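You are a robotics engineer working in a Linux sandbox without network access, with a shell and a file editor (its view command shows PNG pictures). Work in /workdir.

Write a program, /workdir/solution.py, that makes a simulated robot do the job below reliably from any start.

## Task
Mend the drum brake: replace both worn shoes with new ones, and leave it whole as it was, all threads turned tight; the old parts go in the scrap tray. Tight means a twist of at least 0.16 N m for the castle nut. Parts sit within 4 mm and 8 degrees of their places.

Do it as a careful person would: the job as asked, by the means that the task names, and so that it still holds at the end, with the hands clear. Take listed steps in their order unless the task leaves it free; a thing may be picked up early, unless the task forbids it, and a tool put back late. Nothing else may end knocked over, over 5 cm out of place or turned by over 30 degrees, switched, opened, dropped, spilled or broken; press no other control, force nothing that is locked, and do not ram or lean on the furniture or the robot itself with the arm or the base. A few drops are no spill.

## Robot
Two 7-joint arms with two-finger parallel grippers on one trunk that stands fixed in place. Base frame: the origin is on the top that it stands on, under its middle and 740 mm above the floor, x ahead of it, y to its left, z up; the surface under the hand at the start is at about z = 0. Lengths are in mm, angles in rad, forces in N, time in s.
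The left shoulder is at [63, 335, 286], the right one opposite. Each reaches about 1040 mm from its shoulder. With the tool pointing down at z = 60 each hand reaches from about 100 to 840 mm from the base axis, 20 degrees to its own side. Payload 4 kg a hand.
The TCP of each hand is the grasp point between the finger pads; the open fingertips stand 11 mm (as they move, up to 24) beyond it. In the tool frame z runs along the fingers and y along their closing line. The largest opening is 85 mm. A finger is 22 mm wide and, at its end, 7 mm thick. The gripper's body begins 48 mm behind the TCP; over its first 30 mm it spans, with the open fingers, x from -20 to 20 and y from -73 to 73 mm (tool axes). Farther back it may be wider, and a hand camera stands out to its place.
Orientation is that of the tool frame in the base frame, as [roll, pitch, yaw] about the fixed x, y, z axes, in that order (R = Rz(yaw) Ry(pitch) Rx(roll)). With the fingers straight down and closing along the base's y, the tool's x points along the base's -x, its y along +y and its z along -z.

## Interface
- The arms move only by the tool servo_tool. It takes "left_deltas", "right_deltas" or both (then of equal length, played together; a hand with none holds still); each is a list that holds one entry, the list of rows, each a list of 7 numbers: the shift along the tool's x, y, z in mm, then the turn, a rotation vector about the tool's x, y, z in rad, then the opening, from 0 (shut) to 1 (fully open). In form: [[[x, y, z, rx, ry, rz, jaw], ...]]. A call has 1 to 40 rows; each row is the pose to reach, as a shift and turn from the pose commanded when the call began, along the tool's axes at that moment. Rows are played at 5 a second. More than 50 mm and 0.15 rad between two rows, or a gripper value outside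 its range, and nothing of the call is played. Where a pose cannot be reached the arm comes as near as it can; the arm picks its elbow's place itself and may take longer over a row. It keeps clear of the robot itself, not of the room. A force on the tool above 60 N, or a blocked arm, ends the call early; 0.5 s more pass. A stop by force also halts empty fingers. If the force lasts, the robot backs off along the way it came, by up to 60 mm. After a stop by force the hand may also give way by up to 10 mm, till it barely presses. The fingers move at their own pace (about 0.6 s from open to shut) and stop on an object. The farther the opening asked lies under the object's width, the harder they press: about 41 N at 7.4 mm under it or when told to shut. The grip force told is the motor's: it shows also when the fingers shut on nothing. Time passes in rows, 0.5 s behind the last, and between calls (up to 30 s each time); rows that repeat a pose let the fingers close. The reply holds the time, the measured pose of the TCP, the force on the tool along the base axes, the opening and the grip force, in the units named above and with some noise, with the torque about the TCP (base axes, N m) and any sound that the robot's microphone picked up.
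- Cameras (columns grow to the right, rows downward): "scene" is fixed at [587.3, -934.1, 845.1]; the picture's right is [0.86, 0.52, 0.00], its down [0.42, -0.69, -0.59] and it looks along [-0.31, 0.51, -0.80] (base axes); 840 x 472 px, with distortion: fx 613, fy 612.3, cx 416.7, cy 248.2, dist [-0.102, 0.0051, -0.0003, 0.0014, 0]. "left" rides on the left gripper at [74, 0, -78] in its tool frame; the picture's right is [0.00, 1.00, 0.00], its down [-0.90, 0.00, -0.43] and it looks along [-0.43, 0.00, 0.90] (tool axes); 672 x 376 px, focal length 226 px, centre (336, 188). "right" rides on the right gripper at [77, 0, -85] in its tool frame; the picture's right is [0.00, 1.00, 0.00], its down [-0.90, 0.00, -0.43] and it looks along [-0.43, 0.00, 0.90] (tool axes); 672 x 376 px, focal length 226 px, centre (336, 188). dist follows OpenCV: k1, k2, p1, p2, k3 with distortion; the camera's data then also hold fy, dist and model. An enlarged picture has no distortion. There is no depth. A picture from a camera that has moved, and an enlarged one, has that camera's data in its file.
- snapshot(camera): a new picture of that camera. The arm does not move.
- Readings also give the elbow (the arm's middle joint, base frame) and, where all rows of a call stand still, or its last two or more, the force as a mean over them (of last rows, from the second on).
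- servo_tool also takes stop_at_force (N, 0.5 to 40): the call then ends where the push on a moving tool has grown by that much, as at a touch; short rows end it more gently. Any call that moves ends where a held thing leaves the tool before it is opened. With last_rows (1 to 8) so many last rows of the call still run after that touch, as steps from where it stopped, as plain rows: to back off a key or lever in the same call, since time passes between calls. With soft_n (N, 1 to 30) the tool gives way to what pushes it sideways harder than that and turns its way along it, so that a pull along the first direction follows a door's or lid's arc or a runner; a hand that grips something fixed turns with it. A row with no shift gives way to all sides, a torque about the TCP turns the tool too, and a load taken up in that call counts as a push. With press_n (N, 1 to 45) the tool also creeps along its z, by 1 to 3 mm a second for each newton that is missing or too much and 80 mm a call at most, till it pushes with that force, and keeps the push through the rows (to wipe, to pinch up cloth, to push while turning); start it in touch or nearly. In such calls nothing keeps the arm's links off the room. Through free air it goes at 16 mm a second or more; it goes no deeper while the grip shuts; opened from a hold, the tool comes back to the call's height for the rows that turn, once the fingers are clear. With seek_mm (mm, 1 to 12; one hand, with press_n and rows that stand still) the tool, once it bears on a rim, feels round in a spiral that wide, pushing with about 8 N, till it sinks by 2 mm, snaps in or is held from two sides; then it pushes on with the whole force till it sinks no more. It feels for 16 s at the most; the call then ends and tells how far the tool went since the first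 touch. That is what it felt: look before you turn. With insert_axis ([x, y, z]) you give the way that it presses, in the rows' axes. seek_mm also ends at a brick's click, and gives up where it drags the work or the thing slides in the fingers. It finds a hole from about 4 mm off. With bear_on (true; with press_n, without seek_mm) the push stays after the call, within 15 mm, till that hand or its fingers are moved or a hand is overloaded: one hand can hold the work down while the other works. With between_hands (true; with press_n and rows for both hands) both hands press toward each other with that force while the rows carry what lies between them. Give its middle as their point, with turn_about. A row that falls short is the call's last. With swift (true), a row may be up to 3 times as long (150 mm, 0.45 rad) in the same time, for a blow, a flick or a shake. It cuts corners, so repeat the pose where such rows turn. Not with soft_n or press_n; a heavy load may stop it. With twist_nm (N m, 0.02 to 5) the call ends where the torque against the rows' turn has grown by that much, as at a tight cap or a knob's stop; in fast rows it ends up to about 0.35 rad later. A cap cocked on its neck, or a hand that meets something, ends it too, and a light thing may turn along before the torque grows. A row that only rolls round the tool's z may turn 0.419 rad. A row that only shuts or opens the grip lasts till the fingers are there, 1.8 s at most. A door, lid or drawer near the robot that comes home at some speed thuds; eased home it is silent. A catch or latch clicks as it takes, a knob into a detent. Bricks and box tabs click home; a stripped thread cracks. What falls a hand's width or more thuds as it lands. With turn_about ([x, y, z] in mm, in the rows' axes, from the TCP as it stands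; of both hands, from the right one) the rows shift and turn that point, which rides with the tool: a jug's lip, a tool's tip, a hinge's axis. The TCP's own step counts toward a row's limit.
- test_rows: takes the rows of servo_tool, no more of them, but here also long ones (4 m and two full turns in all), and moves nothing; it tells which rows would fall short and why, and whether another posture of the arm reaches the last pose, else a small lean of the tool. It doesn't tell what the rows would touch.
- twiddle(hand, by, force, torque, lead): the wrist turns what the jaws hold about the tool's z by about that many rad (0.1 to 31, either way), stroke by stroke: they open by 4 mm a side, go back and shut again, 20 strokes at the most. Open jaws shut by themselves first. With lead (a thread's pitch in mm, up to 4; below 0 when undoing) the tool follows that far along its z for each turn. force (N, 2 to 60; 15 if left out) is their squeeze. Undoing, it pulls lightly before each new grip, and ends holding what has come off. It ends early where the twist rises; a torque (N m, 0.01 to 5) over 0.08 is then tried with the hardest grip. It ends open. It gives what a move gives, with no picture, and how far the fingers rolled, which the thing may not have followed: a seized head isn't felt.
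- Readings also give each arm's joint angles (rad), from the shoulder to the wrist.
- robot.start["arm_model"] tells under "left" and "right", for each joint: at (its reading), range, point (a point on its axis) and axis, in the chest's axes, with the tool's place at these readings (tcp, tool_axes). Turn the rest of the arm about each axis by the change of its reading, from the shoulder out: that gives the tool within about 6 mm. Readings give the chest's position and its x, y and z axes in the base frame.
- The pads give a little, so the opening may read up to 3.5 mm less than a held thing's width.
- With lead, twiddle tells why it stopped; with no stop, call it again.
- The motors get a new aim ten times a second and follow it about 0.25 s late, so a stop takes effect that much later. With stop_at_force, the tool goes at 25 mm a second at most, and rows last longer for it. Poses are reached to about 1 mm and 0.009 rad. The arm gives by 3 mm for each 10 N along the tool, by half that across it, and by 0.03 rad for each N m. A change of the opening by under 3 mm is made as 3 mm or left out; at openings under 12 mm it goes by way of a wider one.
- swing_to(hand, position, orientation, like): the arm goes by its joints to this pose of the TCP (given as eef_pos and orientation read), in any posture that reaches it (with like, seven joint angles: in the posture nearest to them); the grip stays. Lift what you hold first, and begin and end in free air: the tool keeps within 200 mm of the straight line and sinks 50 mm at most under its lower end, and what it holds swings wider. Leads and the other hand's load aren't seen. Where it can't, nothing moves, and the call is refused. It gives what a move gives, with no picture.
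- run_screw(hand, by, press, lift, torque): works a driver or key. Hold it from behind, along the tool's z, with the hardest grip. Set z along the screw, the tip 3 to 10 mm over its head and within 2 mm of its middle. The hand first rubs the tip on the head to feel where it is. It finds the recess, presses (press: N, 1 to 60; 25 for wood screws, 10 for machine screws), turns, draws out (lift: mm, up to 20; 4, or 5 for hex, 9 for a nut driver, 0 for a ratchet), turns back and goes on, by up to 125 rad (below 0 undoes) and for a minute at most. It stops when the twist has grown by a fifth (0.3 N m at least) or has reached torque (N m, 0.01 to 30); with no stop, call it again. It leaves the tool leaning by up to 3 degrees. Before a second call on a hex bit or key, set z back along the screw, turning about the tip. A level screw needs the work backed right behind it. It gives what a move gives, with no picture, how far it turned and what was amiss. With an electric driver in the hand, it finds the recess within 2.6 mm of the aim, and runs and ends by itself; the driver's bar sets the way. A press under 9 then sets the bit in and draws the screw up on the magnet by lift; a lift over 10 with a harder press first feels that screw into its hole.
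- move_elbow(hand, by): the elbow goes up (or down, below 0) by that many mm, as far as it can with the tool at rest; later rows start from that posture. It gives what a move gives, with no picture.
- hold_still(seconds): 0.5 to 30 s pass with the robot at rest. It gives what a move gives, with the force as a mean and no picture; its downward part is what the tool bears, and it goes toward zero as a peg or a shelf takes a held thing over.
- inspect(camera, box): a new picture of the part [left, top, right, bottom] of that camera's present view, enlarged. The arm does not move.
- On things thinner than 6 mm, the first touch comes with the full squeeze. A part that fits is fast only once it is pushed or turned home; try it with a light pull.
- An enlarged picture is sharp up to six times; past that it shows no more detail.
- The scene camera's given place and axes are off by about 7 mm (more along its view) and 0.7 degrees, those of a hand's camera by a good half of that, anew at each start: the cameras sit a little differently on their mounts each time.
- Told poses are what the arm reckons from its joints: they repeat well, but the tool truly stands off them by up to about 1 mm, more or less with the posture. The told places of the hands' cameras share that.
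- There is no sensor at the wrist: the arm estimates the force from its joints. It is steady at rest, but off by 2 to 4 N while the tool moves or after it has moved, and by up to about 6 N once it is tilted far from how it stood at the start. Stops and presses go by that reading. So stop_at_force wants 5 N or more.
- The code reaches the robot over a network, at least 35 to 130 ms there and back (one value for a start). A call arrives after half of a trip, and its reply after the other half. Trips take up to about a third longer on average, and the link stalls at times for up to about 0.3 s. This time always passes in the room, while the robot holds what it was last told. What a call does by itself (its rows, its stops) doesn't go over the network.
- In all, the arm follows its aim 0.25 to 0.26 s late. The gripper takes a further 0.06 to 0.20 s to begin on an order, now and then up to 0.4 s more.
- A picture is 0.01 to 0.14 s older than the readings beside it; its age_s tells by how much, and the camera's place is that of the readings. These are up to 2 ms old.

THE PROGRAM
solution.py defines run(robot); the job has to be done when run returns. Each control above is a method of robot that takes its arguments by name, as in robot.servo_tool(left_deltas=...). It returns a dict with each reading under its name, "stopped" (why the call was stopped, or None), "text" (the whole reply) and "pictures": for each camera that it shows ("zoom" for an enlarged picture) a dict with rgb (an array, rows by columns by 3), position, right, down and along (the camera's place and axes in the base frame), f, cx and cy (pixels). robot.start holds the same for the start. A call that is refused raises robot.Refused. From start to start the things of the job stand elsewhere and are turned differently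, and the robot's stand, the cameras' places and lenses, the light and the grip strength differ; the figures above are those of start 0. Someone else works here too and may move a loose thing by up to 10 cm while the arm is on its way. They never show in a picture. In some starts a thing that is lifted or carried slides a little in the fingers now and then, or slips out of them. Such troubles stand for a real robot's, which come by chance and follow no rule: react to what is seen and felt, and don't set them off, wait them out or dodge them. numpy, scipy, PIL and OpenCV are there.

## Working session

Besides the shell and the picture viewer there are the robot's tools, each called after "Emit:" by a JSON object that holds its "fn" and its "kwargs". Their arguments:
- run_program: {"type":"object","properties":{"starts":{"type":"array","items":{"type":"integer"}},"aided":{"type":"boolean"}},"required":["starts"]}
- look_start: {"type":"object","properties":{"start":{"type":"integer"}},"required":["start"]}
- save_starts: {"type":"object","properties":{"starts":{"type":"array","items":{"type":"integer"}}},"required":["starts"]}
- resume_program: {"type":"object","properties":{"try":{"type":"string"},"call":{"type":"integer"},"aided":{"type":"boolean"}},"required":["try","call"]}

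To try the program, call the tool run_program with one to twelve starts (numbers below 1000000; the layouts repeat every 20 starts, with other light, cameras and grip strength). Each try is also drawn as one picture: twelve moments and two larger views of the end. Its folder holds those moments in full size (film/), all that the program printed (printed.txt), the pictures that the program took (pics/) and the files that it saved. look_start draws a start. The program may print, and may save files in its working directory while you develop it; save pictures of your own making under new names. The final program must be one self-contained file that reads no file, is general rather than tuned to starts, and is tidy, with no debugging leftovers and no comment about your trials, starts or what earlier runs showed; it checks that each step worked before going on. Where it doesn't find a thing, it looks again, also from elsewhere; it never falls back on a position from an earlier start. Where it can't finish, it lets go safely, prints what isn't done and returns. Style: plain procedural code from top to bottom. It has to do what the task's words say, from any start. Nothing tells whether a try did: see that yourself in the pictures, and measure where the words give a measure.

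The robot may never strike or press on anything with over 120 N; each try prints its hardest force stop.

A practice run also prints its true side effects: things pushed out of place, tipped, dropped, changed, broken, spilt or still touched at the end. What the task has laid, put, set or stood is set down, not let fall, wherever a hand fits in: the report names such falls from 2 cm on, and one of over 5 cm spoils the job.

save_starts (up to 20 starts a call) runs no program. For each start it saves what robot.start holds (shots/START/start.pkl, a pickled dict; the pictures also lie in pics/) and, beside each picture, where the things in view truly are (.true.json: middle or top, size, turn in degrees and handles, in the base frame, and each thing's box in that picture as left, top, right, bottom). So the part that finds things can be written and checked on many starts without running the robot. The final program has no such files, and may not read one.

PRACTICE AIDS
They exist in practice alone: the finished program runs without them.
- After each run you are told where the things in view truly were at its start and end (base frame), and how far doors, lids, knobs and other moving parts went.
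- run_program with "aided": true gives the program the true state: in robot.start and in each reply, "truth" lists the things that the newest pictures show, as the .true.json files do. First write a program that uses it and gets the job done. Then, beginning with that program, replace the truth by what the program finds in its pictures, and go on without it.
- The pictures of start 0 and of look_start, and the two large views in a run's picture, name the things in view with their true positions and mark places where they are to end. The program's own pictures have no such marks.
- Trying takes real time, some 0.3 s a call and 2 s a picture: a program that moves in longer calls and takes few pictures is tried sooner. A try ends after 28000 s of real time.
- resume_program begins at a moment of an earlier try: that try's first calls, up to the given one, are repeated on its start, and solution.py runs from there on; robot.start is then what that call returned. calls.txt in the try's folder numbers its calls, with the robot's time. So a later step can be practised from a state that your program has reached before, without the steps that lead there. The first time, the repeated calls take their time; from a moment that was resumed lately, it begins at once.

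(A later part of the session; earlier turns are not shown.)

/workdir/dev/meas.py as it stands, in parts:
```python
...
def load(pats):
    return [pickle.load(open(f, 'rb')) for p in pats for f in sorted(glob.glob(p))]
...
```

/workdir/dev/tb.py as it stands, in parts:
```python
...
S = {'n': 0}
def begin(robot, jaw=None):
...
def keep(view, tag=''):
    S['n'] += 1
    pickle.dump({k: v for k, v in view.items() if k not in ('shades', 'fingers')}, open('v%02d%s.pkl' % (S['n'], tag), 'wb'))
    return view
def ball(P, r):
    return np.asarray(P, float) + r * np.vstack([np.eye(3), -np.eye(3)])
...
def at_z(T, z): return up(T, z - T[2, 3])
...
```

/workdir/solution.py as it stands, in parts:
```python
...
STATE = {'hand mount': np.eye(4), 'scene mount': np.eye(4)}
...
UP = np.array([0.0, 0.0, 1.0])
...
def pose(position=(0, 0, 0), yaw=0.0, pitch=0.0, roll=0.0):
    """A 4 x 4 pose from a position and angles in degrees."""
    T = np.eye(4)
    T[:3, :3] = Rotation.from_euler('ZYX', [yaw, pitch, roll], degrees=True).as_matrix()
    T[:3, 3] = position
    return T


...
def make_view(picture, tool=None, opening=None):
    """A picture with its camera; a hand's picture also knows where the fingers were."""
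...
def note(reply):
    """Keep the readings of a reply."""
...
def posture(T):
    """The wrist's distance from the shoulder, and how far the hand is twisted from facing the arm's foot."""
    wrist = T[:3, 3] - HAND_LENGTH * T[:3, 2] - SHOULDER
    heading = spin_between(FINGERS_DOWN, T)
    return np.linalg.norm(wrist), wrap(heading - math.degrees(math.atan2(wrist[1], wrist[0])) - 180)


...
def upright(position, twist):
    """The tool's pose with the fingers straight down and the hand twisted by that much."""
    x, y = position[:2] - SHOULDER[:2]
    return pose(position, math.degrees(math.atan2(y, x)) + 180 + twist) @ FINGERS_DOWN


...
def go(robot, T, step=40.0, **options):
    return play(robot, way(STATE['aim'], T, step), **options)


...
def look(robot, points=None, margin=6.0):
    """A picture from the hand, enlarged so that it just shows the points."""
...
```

```bash
cd /workdir; cat dev/f1.py dev/f2.py dev/f3.py; ls runs; cat dev/pk.py; sed -n 1,200p runs/014_start0/printed.txt | cut -c1-220
```

```text
def run(robot):
    begin(robot, 85); R = robot
    STATE['hand mount'] = nudge(np.array([0.65, 0.99, 8.84, -0.07, -0.28, -0.09]))
    C = np.array([296.8, -396.1, 0.0])
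    go(R, hand(C + 220 * UP, 45)); show('a')
    for h in (45, 135, 225, 315):
        go(R, hand(C + 165 * UP + 30 * unit(h), h)); show('v')
        keep(look(R, ball(C + 40 * UP, 90)), 'all'); keep(look(R, ball(C + 112 * UP, 20)), 'top')
    for h in (225, 135):
        go(R, hand(C + 200 * UP, h)); go(R, hand(C + 150 * UP - 90 * unit(h), h, -35)); show('low')
        keep(look(R, ball(C + 70 * UP, 70)), 'low'); keep(look(R, ball(C + 112 * UP, 20)), 'lowtop')
    go(R, hand(C + 260 * UP, 135)); keep(look(R), 'wide')
    Y = np.array([159, -138, 0.0])
    go(R, hand(C + 260 * UP + 100 * unit(90), 135))
    for h in (135, 225, 315):
        go(R, hand(Y + 200 * UP + 50 * unit(h), h)); show('tray'); keep(look(R, ball(Y, 110)), 'tray')
    go(R, hand(C + 260 * UP + 100 * unit(90), 225)); go(R, hand(C + 200 * UP, 135))
    # nut
    STATE['jaw'] = 42; go(R, hand(C + 160 * UP, 165)); go(R, hand(C + 132 * UP, 165), 10, stop_at_force=10); show('nut')
    for i in range(4):
        r = note(robot.twiddle(hand='right', by=-31, force=25, lead=-1.5, torque=1.0)); STATE['aim'] = STATE['tool']; show('tw')
        if r['right_grip_force'] > 5: break
    STATE['jaw'] = 0
    go(R, up(STATE['aim'], 25), 8); show('nut up'); keep(look(R, ball(carry(STATE['tool'], (0, 0, 17)), 25)), 'nutheld'); tr('nut')
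    N = np.array([290, -540, 0.0])
    go(R, hand(N + 170 * UP, 135)); go(R, hand(N + 40 * UP, 135)); go(R, hand(N + 15 * UP, 135), 5, stop_at_force=6); show('nut set')
    set_jaw(R, 40); go(R, hand(N + 75 * UP + 30 * unit(135), 135)); keep(look(R, ball(N + 8 * UP, 20)), 'nut'); tr('nut')
    go(R, hand(N + 75 * UP + 30 * unit(225), 225)); keep(look(R, ball(N + 8 * UP, 20)), 'nut')
    # washer
    go(R, hand(N + 170 * UP, 135)); go(R, hand(C + 170 * UP + 30 * unit(135), 135)); keep(look(R, ball(C + 112 * UP, 20)), 'washeron')
    STATE['jaw'] = 42; go(R, hand(C + 160 * UP, 135)); go(R, hand(C + 125 * UP, 135), 6, stop_at_force=8); show('washer'); set_jaw(R, 0); show('held')
    go(R, hand(C + 160 * UP, 135), 6); show('up'); keep(look(R, ball(carry(STATE['tool'], (0, 0, 20)), 25)), 'washerheld'); tr('washer')
    N = np.array([375, -510, 0.0])
    go(R, hand(N + 160 * UP, 135)); go(R, hand(N + 40 * UP, 135)); go(R, hand(N + 15 * UP, 135), 5, stop_at_force=6); show('washer set')
    set_jaw(R, 45); go(R, hand(N + 75 * UP + 30 * unit(135), 135)); keep(look(R, ball(N + 3 * UP, 20)), 'washer'); tr('washer')
    go(R, hand(N + 75 * UP + 30 * unit(225), 225)); keep(look(R, ball(N + 3 * UP, 20)), 'washer')
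    # drum
    STATE['jaw'] = 60; go(R, hand(N + 170 * UP, 135)); go(R, hand(C + 170 * UP + 30 * unit(135), 135)); keep(look(R, ball(C + 105 * UP, 25)), 'hub')
    go(R, hand(C + 160 * UP, 135)); go(R, hand(C + 108 * UP, 135), 8, stop_at_force=8); show('drum'); set_jaw(R, 0); show('held')
    keep(look(R, ball(C + 80 * UP, 65)), 'drumheld')
    go(R, hand(C + 198 * UP, 135), 8, stop_at_force=25); show('lift'); keep(look(R, ball(C + 170 * UP, 65)), 'drumheld'); tr('drum')
    N = np.array([430, -290, 0.0])
    N = np.array([480, -400, 0.0])
    go(R, hand(N + 198 * UP, 135)); go(R, hand(N + 80 * UP, 135)); go(R, hand(N + 50 * UP, 135), 5, stop_at_force=6); show('drum set')
    set_jaw(R, 60); go(R, hand(N + 140 * UP, 135)); 
    for h in (135, 225):
        go(R, hand(N + 130 * UP + 30 * unit(h), h)); keep(look(R, ball(N + 35 * UP, 70)), 'drum')
    tr('drum')
    go(R, hand(C + 190 * UP, 225)); show('end')
def run(robot):
    begin(robot, 60); R = robot
    STATE['hand mount'] = nudge(np.array([0.65, 1.1, 9.1, 0.0, -0.27, -0.09]))
    B = pose((296.9, -395.9, 0), -45); base = (BRAKE, B)
    seats = [B @ pose((0, 0, 45)), B @ pose((0, 0, 45), 180)]
    # springs: frame has +y outward
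    G_far = grasp((6, 0, 0), 0, 20, 20, tip_reach(12) - 2.5)
    if G_far[1, 2] > 0: G_far = grasp((6, 0, 0), 0, 20, -20, tip_reach(12) - 2.5)
    parks = [pose((255, -560, 6), -45), pose((215, -590, 6), -45)]
    sp = [B @ pose((0, 30.2, 66)), B @ pose((0, 30.2, 66), 0)]
    Gs = [G_far, None]
    Gn = grasp((12, 0, 0), 180, -12, 24, tip_reach(12) - 2.5)
    if Gn[1, 2] > 0: Gn = grasp((12, 0, 0), 180, -12, -24, tip_reach(12) - 2.5)
    sp[1] = B @ pose(yaw=180) @ pose((0, 30.2, 66)); Gs[1] = Gn
    parks = [pose((300, -560, 6), -45), pose((250, -560, 6), 135)]
    for T, G, P in zip(sp, Gs, parks):
        print('posture', np.round(posture(T @ G)), np.round(posture(P @ G)), (T @ G)[:3, 2].round(2))
    for k, (T, G, P) in enumerate(zip(sp, Gs, parks)):
        STATE['jaw'] = 40; go(R, at_z(STATE['aim'], 185)); go(R, at_z(T @ G, 185)); go(R, T @ G @ pose((0, 0, -70))); show('hover')
        T = rest_fit(SPRING, T, [base], tag='spring'); tr('spring')
        set_jaw(R, 16); go(R, T @ G @ pose((0, 0, -25))); go(R, T @ G, 4, stop_at_force=6); show('down'); set_jaw(R, 0); show('grip')
        go(R, up(T @ G, 12), 3, stop_at_force=20); show('lift'); G2 = held_fit(SPRING, G, 'spring')
        go(R, at_z(STATE['aim'], 175)); show('up'); go(R, at_z(P @ G, 175)); show('over'); go(R, up(P @ G, 20)); show('low'); go(R, up(P @ G, -3), 4, stop_at_force=6); show('set')
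        set_jaw(R, 20); go(R, STATE['aim'] @ pose((0, 0, -50)), 15); set_jaw(R, 40); rest_fit(SPRING, P, tag='parked', reach=(4, 4, 0, 30, 0, 6)); tr('spring')
    # worn shoes
    Y = pose((159.2, -137.8, 4), -45)
    for k, T in enumerate(seats):
        G = grasp((57.3, 0, 14), 90 if k == 0 else 270, 20, 0, tip_reach(9))
        P = Y @ pose((-14 if k == 0 else 14, 0, 0), 0 if k == 0 else 180)
        print('posture', np.round(posture(T @ G)), np.round(posture(P @ G)), (T @ G)[:3, 2].round(2))
        STATE['jaw'] = 60; go(R, at_z(STATE['aim'], 185)); go(R, at_z(T @ G, 185)); go(R, T @ G @ pose((0, 0, -90))); show('hover')
        T = rest_fit(SHOE, T, [base], tag='worn', mid=(40, 0, 0))
        set_jaw(R, 17); go(R, T @ G @ pose((0, 0, -25))); go(R, T @ G, 4, stop_at_force=6); show('down'); set_jaw(R, 0); show('grip')
        go(R, up(T @ G, 18), 3, stop_at_force=20); show('lift'); G2 = held_fit(SHOE, G, 'worn'); tr('worn')
        go(R, at_z(STATE['aim'], 175)); show('up'); go(R, at_z(P @ G, 175)); show('over'); go(R, up(P @ G, 20)); show('low'); go(R, up(P @ G, -3), 4, stop_at_force=6); show('set')
        set_jaw(R, 18); go(R, STATE['aim'] @ pose((0, 0, -70)), 15); set_jaw(R, 60); rest_fit(SHOE, P, [(TRAY, up(Y, -4))], tag='tray', mid=(40, 0, 0)); tr('worn')
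    go(R, at_z(STATE['aim'], 200)); go(R, hand(B[:3, 3] + 190 * UP, 135)); show('end')
def shoes_of():
    return [pose((*t['centre'][:2], 0), t['yaw']) @ pose((-33.2, -0.7, 0)) for t in S['truth'] if t['name'].startswith('new') and t['tilt'] < 5]
def run(robot):
    begin(robot, 60); R = robot
    S['truth'] = robot.start['truth']
    sh = shoes_of(); C = [t['centre'] for t in S['truth'] if 'drum' in t['name']][0]
    leaf = [t['centre'] for t in S['truth'] if 'leaflet' in t['name']][0]
    T = max(sh, key=lambda T: np.linalg.norm(carry(T, (57, 0, 0))[:2] - C[:2]) + 0.3 * np.linalg.norm(carry(T, (57, 0, 0))[:2] - leaf[:2]))
    def near(T):
        c = shoes_of()
        if not c: return None
        return min(c, key=lambda U: np.linalg.norm(carry(U, (40, 0, 0)) - carry(T, (40, 0, 0))))
    go(R, at_z(STATE['aim'], 200))
    for n in range(12):
        G = min((grasp((57.3, 0, 12), h, 0, 0, tip_reach(9)) for h in (90, 270)), key=lambda G: abs(posture(T @ G)[2]))
        STATE['jaw'] = 30; go(R, up(T @ G, 100 if n == 0 else 50))
        for again in range(2):
            look(R); U = near(T)
            if U is None: print('lost', S['truth']); return
            d = np.linalg.norm(carry(U, (57, 0, 0)) - carry(T, (57, 0, 0)))
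            if d > 3: print(n, 'MOVED', round(d), say(U))
            T = U; go(R, up(T @ G, 25))
            if n: break
        s = go(R, T @ G, 8, stop_at_force=8)
        if s: show('early'); go(R, up(STATE['aim'], 40)); continue
        if set_jaw(R, 0) < 5: show('missed'); set_jaw(R, 30); go(R, up(STATE['aim'], 40)); continue
        t0 = S['r']['clock']; H = (25, 60, 110)[n % 3]; out = unit(-45) * 80
        path = [up(T @ G, H), shifted(up(T @ G, H), out), up(T @ G, H), up(T @ G, 6)]
        lost = False
        for k, W in enumerate(path):
            s = go(R, W)
            if s or STATE['width'] < 5:
                print(n, 'H', H, 'leg', k, 'dt %.1f' % (S['r']['clock'] - t0), 'dz %.0f' % (STATE['tool'][2, 3] - (T @ G)[2, 3]), S['r']['stopped'], [l for l in S['r']['text'].split('\n') if 'sound' in l], 'w', STATE['width']); lost = True; break
        look(R)
        if lost:
            tr('new'); STATE['jaw'] = 30; go(R, at_z(STATE['aim'], 150)); look(R); T = near(STATE['tool'] @ np.linalg.inv(G))
            continue
        c = min((t for t in S['truth'] if t['name'].startswith('new')), key=lambda t: np.linalg.norm(np.array(t['centre']) - STATE['tool'][:3, 3]))
        d = carry(np.linalg.inv(STATE['tool'] @ np.linalg.inv(G)), c['centre']) - (33.2, 0.7, 13.7)
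        if np.abs(d).max() > 1.4 or c['tilt'] > 1: print(n, 'H', H, 'SLID', d.round(1), 'tilt', c['tilt'], 'w', STATE['width'])
        go(R, up(T @ G, -4), 4, stop_at_force=6); set_jaw(R, 30)
    print('done', S['r']['clock'], 'grip', S['r']['right_grip_force'])
    go(R, up(STATE['aim'], 100))
002_start0
003_start0
004_start0
005_start0
006_start0
007_start0
008_start17
009_start0
010_start0
011_start0
012_start0
013_start0
014_start0
015_start0
015_start1
015_start10
015_start12
015_start14
015_start17
015_start2
015_start3
015_start5
015_start6
015_start8
015_start9
016_start0
016_start11
016_start14
016_start16
016_start17
016_start18
016_start19
016_start2
016_start4
016_start5
016_start6
016_start7
import sys, pickle, cv2, numpy as np
def mont(ims, out, cols=2, w=None):
    if w: ims=[cv2.resize(i,(w,int(i.shape[0]*w/i.shape[1])),interpolation=cv2.INTER_AREA) for i in ims]
    H=max(i.shape[0] for i in ims); W=max(i.shape[1] for i in ims)
    rows=(len(ims)+cols-1)//cols
    M=np.zeros((rows*H,cols*W,3),np.uint8)
    for k,i in enumerate(ims): M[k//cols*H:k//cols*H+i.shape[0],k%cols*W:k%cols*W+i.shape[1]]=i
    cv2.imwrite(out,M)
if __name__=='__main__':
    ims=[]
    for f in sys.argv[4:]:
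        p=pickle.load(open(f,'rb')); im=p['rgb'][...,::-1].copy()
        cv2.putText(im,f.split('/')[-1]+' f%.0f'%(p['f'] if 'f' in p else p['focal'][0]),(4,14),0,0.45,(0,255,255),1); ims.append(im)
    mont(ims,sys.argv[1],int(sys.argv[2]),int(sys.argv[3]) or None)
posture [428.  61. 137.] [466.  56. 150.] [-0.47  0.01 -0.88]
posture [159.  28. -57.] [269.  27. -68.] [ 0.43  0.13 -0.89]
hover t 329.1 p [365.6, -380.0, 147.1] e [-0.   0.1 -0.1] F [-0.6, 0.3, 1.0] M [0.22, -0.08, -0.05] w 40.3 g 0.1 j7 118/137  
   fit spring [ 318. -375.   66.] yaw -44.9 tilt 0.0 q 0.69
      T green return spring [276.0, -417.0, 66.0] yaw -45.0 tilt 0 [60.0, 72.0]
      T green return spring [318.0, -375.0, 66.0] yaw -45.0 tilt 0 [60.0, 72.0]
down t 334.0 p [332.7, -379.6, 85.5] e [ 0.1 -0.   0. ] F [0.3, 0.3, 2.6] M [0.08, -0.31, -0.02] w 15.5 g 0.0 j7 114/137  
grip t 335.1 p [332.9, -379.6, 85.6] e [ 0.2 -0.   0.1] F [0.4, 0.7, 3.0] M [0.06, -0.34, 0.09] w 12.2 g 40.9 j7 114/136  
lift t 336.7 p [332.3, -379.4, 96.8] e [-0.2  0.1 -0.4] F [-0.8, 0.9, -0.1] M [0.37, -0.13, 0.04] w 12.2 g 41.4 j7 114/136  
   held spring [-0.1  -0.12  0.47] [ 1.3 -2.3  0.2] q 0.70
up t 337.9 p [332.1, -379.5, 175.1] e [-0.2 -0.   0.1] F [0.8, 1.1, -0.1] M [0.15, -0.06, -0.12] w 12.2 g 40.8 j7 119/137  
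over t 339.6 p [314.4, -565.5, 174.8] e [-0.1 -0.6 -0.1] F [0.5, 0.3, 0.3] M [0.04, -0.11, 0.13] w 12.2 g 40.6 j7 141/157  
low t 341.2 p [315.1, -564.6, 45.3] e [ 0.3 -0.  -0.1] F [1.3, 0.2, 1.6] M [-0.03, -0.12, 0.04] w 12.2 g 41.4 j7 133/151  
set t 343.1 p [315.5, -564.7, 28.6] e [0. 0. 0.] F [0.9, 1.1, 2.8] M [0.0, -0.2, 0.07] w 12.2 g 40.9 j7 132/150 stopped in row 7 (right hand): the force on the tool changed 
   fit parked [ 300.1 -560.8    6. ] yaw -43.9 tilt 9.3 q 0.69
      T green return spring [301.0, -561.0, 7.0] yaw -45.0 tilt 4 [-1.0, 16.0]
      T black spring plate [651.0, -870.0, 28.0] yaw -37.0 tilt 0 [26.0, 29.0]
hover t 361.0 p [258.3, -416.1, 184.2] e [0. 0. 0.] F [1.0, 0.9, 0.2] M [-0.25, 0.03, -0.05] w 40.0 g 0.1 j7 -128/-130  ['right hand out of reach, approached as far as the arm can: row 1 (row 1: joint 4 at its end (1 is 
   fit spring [ 275.5 -417.    66. ] yaw 135.0 tilt 0.0 q 0.78
      T green return spring [276.0, -417.0, 66.0] yaw -45.0 tilt 0 [60.0, 72.0]
down t 365.6 p [259.3, -416.4, 175.8] e [0. 0. 0.] F [0.6, 1.0, 1.0] M [-0.25, 0.1, 0.02] w 15.8 g 0.1 j7 -109/-129  ['right hand out of reach, approached as far as the arm can: row 3 (row 3: joint 4 at its end (1 is at 
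grip t 366.8 p [259.3, -416.4, 175.8] e [0. 0. 0.] F [0.6, 1.0, 0.9] M [-0.24, 0.09, 0.02] w 0.0 g 31.7 j7 -109/-129  
lift t 367.7 p [259.7, -417.5, 173.8] e [0. 0. 0.] F [0.7, 0.7, 1.0] M [-0.1, 0.09, -0.15] w 0.0 g 31.7 j7 -111/-129  ['right hand out of reach, approached as far as the arm can: row 2 (row 2: joint 4 at its end (1 is at
   held spring [-0.4   0.79 -0.92] [-1.4 -1.5 -1.4] q 0.40
up t 368.7 p [259.6, -417.7, 175.2] e [-0.1 -0.1  0.1] F [0.9, 0.9, -0.2] M [-0.13, 0.08, -0.23] w 0.0 g 32.1 j7 -111/-129  
over t 370.9 p [231.6, -554.9, 174.3] e [-0.3 -0.3 -0.4] F [1.4, 2.0, -0.6] M [-0.43, 0.1, -0.13] w 0.0 g 32.1 j7 -140/-119  
low t 372.5 p [232.1, -554.3, 45.7] e [0.  0.1 0. ] F [0.3, 0.6, 0.7] M [-0.1, 0.09, 0.05] w 0.0 g 31.8 j7 -141/-77  
set t 374.5 p [232.0, -554.8, 25.3] e [0. 0. 0.] F [1.0, -0.7, 2.4] M [-0.22, 0.3, -0.07] w 0.0 g 31.9 j7 -140/-68 stopped in row 7 (right hand): the force on the tool changed 
   fit parked [ 253.5 -561.1    6. ] yaw 131.0 tilt 2.1 q 0.02
      T green return spring [301.0, -561.0, 7.0] yaw -45.0 tilt 4 [-1.0, 16.0]
posture [ 369.   44. -149.] [324.  36. 178.] [-0.24 -0.24 -0.94]
hover t 384.6 p [365.4, -409.0, 166.4] e [ 0.2 -0.2 -0.1] F [0.2, 0.3, 0.8] M [0.12, -0.19, -0.17] w 60.1 g 0.1 j7 -165/-144  
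   fit worn [ 296.7 -395.6   45. ] yaw -45.2 tilt 0.0 q 0.76
down t 389.3 p [343.5, -430.2, 82.2] e [0.3 0.1 0.1] F [1.3, 1.0, 1.3] M [-0.12, 0.04, -0.2] w 16.9 g 0.1 j7 -162/-149  
grip t 390.5 p [342.2, -430.1, 82.1] e [-0.6  0.1  0. ] F [-0.5, 1.1, 2.1] M [0.0, 0.11, 0.03] w 10.4 g 40.9 j7 -162/-149  
lift t 392.4 p [343.3, -430.3, 99.7] e [ 0.1  0.1 -0.2] F [-0.8, 2.9, -1.4] M [-0.1, -0.06, -0.13] w 10.4 g 40.6 j7 -160/-148  
   held worn [-0.29 -0.8   0.02] [-1.7  0.7  1.2] q 0.67
      T worn shoe [322.0, -419.0, 76.0] yaw -48.0 tilt 1 [62.0, 91.0]
      T worn shoe [274.0, -373.0, 59.0] yaw 134.0 tilt 1 [45.0, 73.0]
up t 393.8 p [343.3, -430.2, 175.8] e [0.1 0.1 0.5] F [0.2, 0.3, 0.0] M [0.29, -0.3, -0.2] w 10.4 g 40.4 j7 -151/-142  
over t 397.4 p [301.8, -354.4, 175.5] e [0. 0. 0.] F [0.8, -0.6, -0.8] M [0.29, -0.02, -0.06] w 10.4 g 41.0 j7 -48/-67  ['right hand out of reach, approached as far as the arm can: row 14 (row 14: joint 4 at its end (1 i
low t 398.3 p [301.3, -353.9, 175.3] e [0. 0. 0.] F [0.6, -0.8, -0.7] M [0.26, 0.0, -0.09] w 10.4 g 40.5 j7 -41/-66  ['right hand out of reach, approached as far as the arm can: row 1 (row 1: joint 4 at its end (1 is at 
set t 399.0 p [301.2, -353.1, 174.7] e [0. 0. 0.] F [0.7, -0.3, -0.7] M [-0.03, 0.11, -0.15] w 10.4 g 40.6 j7 -28/-64  ['right hand out of reach, approached as far as the arm can: row 1 (row 1: joint 4 at its end (1 is a
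   fit tray [ 154.8 -128.2    4. ] yaw -50.4 tilt 0.0 q 0.02
posture [ 296.   38. -162.] [341.  37. 171.] [-0.24 -0.24 -0.94]
hover t 410.6 p [283.4, -327.6, 166.1] e [-0.4  0.1 -0.3] F [0.4, -0.1, 1.7] M [0.33, -0.1, -0.04] w 60.5 g 0.1 j7 -71/-157  
   fit worn [ 295.7 -392.9   45. ] yaw 138.7 tilt 0.0 q 0.75
down t 415.0 p [260.1, -347.4, 90.9] e [0. 0. 0.] F [0.4, -0.4, 2.8] M [0.28, -0.1, -0.17] w 17.3 g 0.1 j7 -61/-160 stopped in row 6 (right hand): the force on the tool changed 
grip t 416.3 p [262.1, -346.3, 93.1] e [ 0.  0. -0.] F [1.7, 0.8, 7.4] M [0.24, 0.15, -0.13] w 0.0 g 31.1 j7 -61/-161  
lift t 417.2 p [257.1, -348.4, 95.7] e [0. 0. 0.] F [2.1, -0.2, 0.6] M [0.16, 0.05, -0.28] w 0.0 g 31.9 j7 -60/-159 stopped in row 3 (right hand): the held thing left the tool; 
   held worn [-1.49 -0.71 -1.68] [-1.8 -2.2 -0.1] q 0.29
      T worn shoe [302.0, -370.0, 74.0] yaw -4.0 tilt 90 [34.0, 113.0]
      T worn shoe [265.0, -371.0, 59.0] yaw 144.0 tilt 0 [45.0, 72.0]
up t 418.5 p [256.6, -348.6, 175.5] e [-0.3 -0.1  0.3] F [0.5, 0.1, -0.5] M [0.23, -0.03, -0.08] w 0.0 g 31.5 j7 -64/-153  
over t 422.8 p [227.6, -287.0, 176.3] e [0. 0. 0.] F [0.8, 0.8, 0.9] M [0.02, -0.06, -0.21] w 0.0 g 31.7 j7 -66/-115  ['right hand out of reach, approached as far as the arm can: row 12 (row 12: joint 4 at its end (1 is 
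low t 423.5 p [227.9, -285.4, 176.7] e [0. 0. 0.] F [0.8, 0.2, 0.5] M [0.09, 0.07, -0.18] w 0.0 g 31.3 j7 -65/-114  ['right hand out of reach, approached as far as the arm can: row 1 (row 1: joint 4 at its end (1 is at t
set t 424.5 p [228.2, -281.3, 177.1] e [0. 0. 0.] F [0.1, 0.4, 0.5] M [0.09, -0.13, 0.08] w 0.0 g 31.6 j7 -60/-112  ['right hand out of reach, approached as far as the arm can: row 2 (row 2: joint 4 at its end (1 is at t
   fit tray [ 169.2 -146.6    4. ] yaw 130.2 tilt 0.0 q 0.01
end t 431.7 p [297.0, -395.9, 189.2] e [ 0.1  0.  -0.5] F [-0.3, 0.7, 0.3] M [-0.06, -0.05, -0.09] w 60.5 g 0.1 j7 -30/-29  
```

View /workdir/start0/pics/000_scene.png

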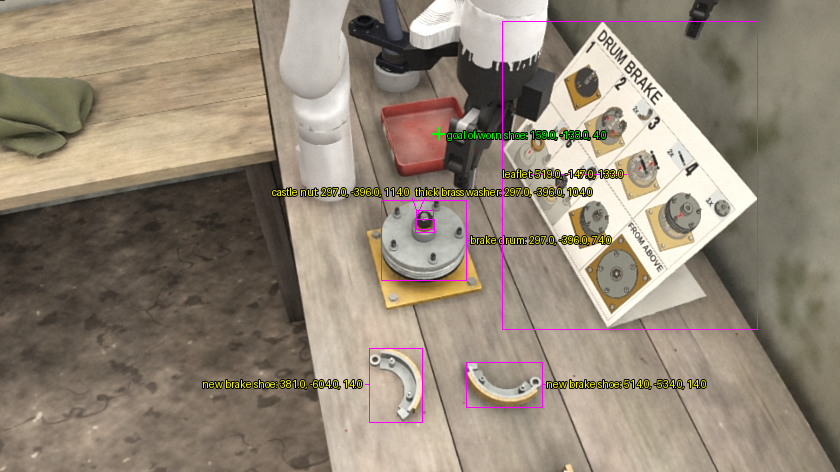

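```bash
cd /workdir; python3 -c "
import pickle, numpy as np
s=pickle.load(open('shots/0/start.pkl','rb'))
m=s['arm_model']['right']
print(type(m), m.keys() if hasattr(m,'keys') else '')
for k,v in m.items():
    if isinstance(v,list) and isinstance(v[0],dict):
        for j in v: print(j)
    else: print(k,v)
print([k for k in s])
"; grep -h "out of reach" runs/014_start0/printed.txt | cut -c130-520 | head -5
```

```text
<class 'dict'> dict_keys(['at', 'range', 'point', 'axis', 'slides', 'tcp', 'tool_axes'])
at [0.44401, 0.2159, 1.0732, 1.48388, -0.18954, 1.55317, -2.51938]
range [[-3.05433, 3.05433], [-2.19911, 2.19911], [-3.05433, 3.05433], [0.03491, 2.53073], [-3.05433, 3.05433], [-2.04204, 2.04204], [-3.05433, 3.05433]]
point [[60.0, -330.0, -128.3], [62.3, -334.9, 0.0], [105.7, -321.3, 205.5], [150.1, -296.8, 409.8], [323.0, -413.2, 405.1], [409.1, -474.8, 403.3], [409.3, -474.7, 235.8]]
axis [[0.0, 0.0, 1.0], [-0.4296, 0.903, 0.0], [-0.1934, -0.092, -0.9768], [0.57, 0.7998, -0.1882], [-0.8123, 0.583, 0.0171], [0.5831, 0.8124, 0.0001], [-0.0005, 0.0002, 1.0]]
slides [False, False, False, False, False, False, False]
tcp [409.4, -474.8, 93.8]
tool_axes [[-1.0, 0.0003, -0.0005], [0.0003, 1.0, -0.0002], [0.0005, -0.0002, -1.0]]
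['stopped', 'text', 'clock', 'left_eef_pos', 'left_orientation', 'left_ft_force', 'left_moment', 'left_width', 'left_grip_force', 'left_joint angles', 'left_elbow', 'right_eef_pos', 'right_orientation', 'right_ft_force', 'right_moment', 'right_width', 'right_grip_force', 'right_joint angles', 'right_elbow', 'chest position', 'chest axes', 'pictures', 'arm_model']
and out of reach, approached as far as the arm can: row 1 (row 1: joint 4 at its end (1 is at the shoulder); short by 23.0 mm and 0.07 rad)']
 out of reach, approached as far as the arm can: row 3 (row 3: joint 4 at its end (1 is at the shoulder); short by 6.0 mm and 0.017 rad)']
d out of reach, approached as far as the arm can: row 2 (row 2: joint 4 at its end (1 is at the shoulder); short by 4.0 mm and 0.0 rad)']
and out of reach, approached as far as the arm can: row 14 (row 14: joint 4 at its end (1 is at the shoulder); short by 6.0 mm and 0.105 rad)']
 out of reach, approached as far as the arm can: row 1 (row 1: joint 4 at its end (1 is at the shoulder); short by 7.0 mm and 0.122 rad)']
```

```bash
cd /workdir; for d in runs/015_start*; do echo "== $d"; cut -c1-200 $d/printed.txt | grep -v "^      T" | sed 's/stopped in row//; s/(right hand): the held thing left the tool; the commanded pose is now the measured one//'; done; grep -n -i "left the tool" runs/013_start0/printed.txt runs/013_start0/calls.txt | cut -c1-200; sed -n 50,62p runs/013_start0/calls.txt | cut -c1-160
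```

```text
== runs/015_start0
2 H 110 leg 2 dt 3.8 dz 110  4  [] w 0.0
4 H 60 SLID [ 1.4 -0.4 -0.3] tilt 0 w 10.4
done 158.6 grip 0.0
== runs/015_start1
0 H 25 SLID [ 1.4 -0.4  0.3] tilt 0 w 10.6
1 H 60 leg 0 dt 1.4 dz 60  3  [] w 0.0
3 H 25 SLID [ 1.5 -0.9  0.8] tilt 0 w 10.6
done 169.2 grip 0.1
== runs/015_start10
2 H 110 SLID [ 1.5 -0.6  0.5] tilt 0 w 10.4
9 H 25 SLID [ 1.7 -0.7 -0.5] tilt 0 w 10.4
10 H 60 SLID [ 1.6 -0.9  0.1] tilt 0 w 10.4
11 H 110 SLID [ 1.4 -0.7 -0.5] tilt 0 w 10.4
done 174.4 grip 0.1
== runs/015_start12
done 165.0 grip 0.1
== runs/015_start14
0 H 25 SLID [ 1.6 -0.6 -0.2] tilt 0 w 10.5
2 H 110 leg 0 dt 1.6 dz 110  4  [] w 0.0
4 H 60 SLID [ 1.5 -0.8 -0.1] tilt 0 w 10.8
done 162.5 grip 0.1
== runs/015_start17
0 H 25 SLID [1.7 0.4 0. ] tilt 0 w 10.2
1 H 60 SLID [1.5 0.8 0.4] tilt 0 w 10.2
2 H 110 SLID [1.8 0.3 0.3] tilt 0 w 10.2
3 H 25 SLID [ 1.5  0.3 -0.8] tilt 1 w 10.2
6 H 25 SLID [ 1.  -1.1 -1.6] tilt 0 w 10.2
8 H 110 SLID [ 1.5  0.3 -0.2] tilt 0 w 10.2
9 H 25 SLID [2.  0.2 0.3] tilt 0 w 10.2
10 H 60 SLID [ 1.5 -0.2 -0.6] tilt 0 w 10.2
done 177.8 grip 0.0
== runs/015_start2
0 H 25 leg 1 dt 2.0 dz 25  3  [] w 0.0
3 H 25 leg 0 dt 1.2 dz 26  2  [] w 0.0
5 MOVED 5 [ 454.9 -580.1    0. ] yaw 34.0 tilt 0.0
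7 H 60 SLID [ 1.5 -0.2  0.3] tilt 0 w 10.4
done 163.9 grip 0.0
== runs/015_start3
done 169.4 grip 0.1
== runs/015_start5
0 H 25 SLID [ 1.6 -0.2  0.3] tilt 1 w 10.2
5 H 110 SLID [ 1.5 -0.2 -0.4] tilt 1 w 10.2
10 H 60 SLID [ 1.4 -0.5 -0.6] tilt 0 w 10.2
done 194.4 grip 0.1
== runs/015_start6
0 MOVED 62 [ 300.7 -597.6    0. ] yaw 23.0 tilt 0.0
early t 9.9 p [353.7, -575.3, 42.7] e [0. 0. 0.] F [-1.9, -0.8, 1.3] M [0.47, -0.05, -0.3] w 30.4 g 0.1 j7 -25/-27  5 (right hand): the force on the tool changed 
1 MOVED 28 [ 323.  -616.1    0. ] yaw 24.0 tilt 0.0
1 H 60 leg 0 dt 1.0 dz 61  3  [] w 0.0
3 H 25 leg 2 dt 3.6 dz 26  4  [] w 0.0
4 H 60 SLID [ 1.4 -0.6  0. ] tilt 0 w 10.4
6 H 25 SLID [1.6 0.1 0. ] tilt 1 w 10.4
8 H 110 SLID [ 1.5 -0.1 -0.1] tilt 0 w 10.4
9 H 25 SLID [1.  0.6 0.8] tilt 2 w 10.9
done 149.6 grip 0.0
== runs/015_start8
done 161.1 grip 0.1
== runs/015_start9
3 H 25 SLID [1.4 0.1 0.1] tilt 0 w 10.4
4 H 60 SLID [ 1.6 -0.1 -0.8] tilt 0 w 10.4
9 H 25 SLID [1.4 0.1 0.3] tilt 0 w 10.4
done 164.7 grip 0.1
50 278.9 s inspect
51 279.9 s servo_tool
52 282.0 s servo_tool
53 283.3 s servo_tool
54 285.3 s servo_tool
55 285.3 s inspect
56 286.9 s servo_tool
57 288.4 s servo_tool
58 290.0 s servo_tool
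59 291.2 s servo_tool
60 292.4 s servo_tool
61 292.5 s inspect
62 295.6 s servo_tool
```

```bash
cd /workdir
cat > dev/f5.py <<'E'
def elbow(tag):
    r = S['r']; print(tag, 'elbow', r['right_elbow'], 'q', np.degrees(r['right_joint angles']).round(0), 'twist %.0f' % posture(STATE['tool'])[1], 't', r['clock'], (r['stopped'] or '')[:80])
def rows_for(path):
    rows = []
    for T in path:
        step = np.linalg.inv(STATE['aim']) @ T
        rows.append([*step[:3, 3].tolist(), *Rotation.from_matrix(step[:3, :3]).as_rotvec().tolist(), STATE['jaw'] / 85])
    return [rows]
def run(robot):
    begin(robot, 0); R = robot
    S['r'] = robot.start
    C = np.array([t['centre'] for t in robot.start['truth'] if 'drum' in t['name']][0]) * [1, 1, 0] + np.random.default_rng(int(robot.start['right_eef_pos'][0])).normal(0, 8, 3) * [1, 1, 0]
    elbow('start')
    go(R, at_z(STATE['aim'], max(330, STATE['aim'][2, 3])))
    go(R, upright(C + 330 * UP, 0)); elbow('above')
    r = note(robot.move_elbow(hand='right', by=400)); S['r'] = r; elbow('lifted'); print([l for l in r['text'].split('\n') if not l.startswith(('left', 'right_', 'chest'))])
    print('aim miss', (STATE['tool'][:3, 3] - STATE['aim'][:3, 3]).round(1))
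    for tw in (-135, -45, 45, 135):
        go(R, upright(C + 320 * UP, tw) @ pose((100, 0, 0))); keep(look(R), 'wide')
    elbow('wide')
    keep(make_view(robot.snapshot(camera='scene')['pictures']['scene']), 'scene')
    go(R, upright(C + 300 * UP, 135))
    for k, tw in enumerate((135, 45, -45, -135)):
        go(R, upright(C + 180 * UP, tw) @ pose((-10, 35 * (-1) ** k, 0))); keep(look(R, ball(C + 70 * UP, 75)), 'near')
    elbow('near')
    go(R, upright(C + 200 * UP, 0))
    if STATE['tool'][0, 3] < 280:
        for path in ([upright(C + 150 * UP, 0), upright(C + 30 * UP, 0)], [upright(C + 200 * UP, 90), upright(C + 200 * UP, 170), upright(C + 200 * UP, 200), upright(C + 200 * UP, 260)], [upright(C + 200 * UP, 90)]):
            r = robot.test_rows(right_deltas=rows_for(path)); print({k: v for k, v in r.items() if k != 'pictures'})
E
cat src/*.py dev/tb.py dev/f5.py > solution.py; python3 -c "import ast;ast.parse(open('solution.py').read())"
```

```text
(no output)
```

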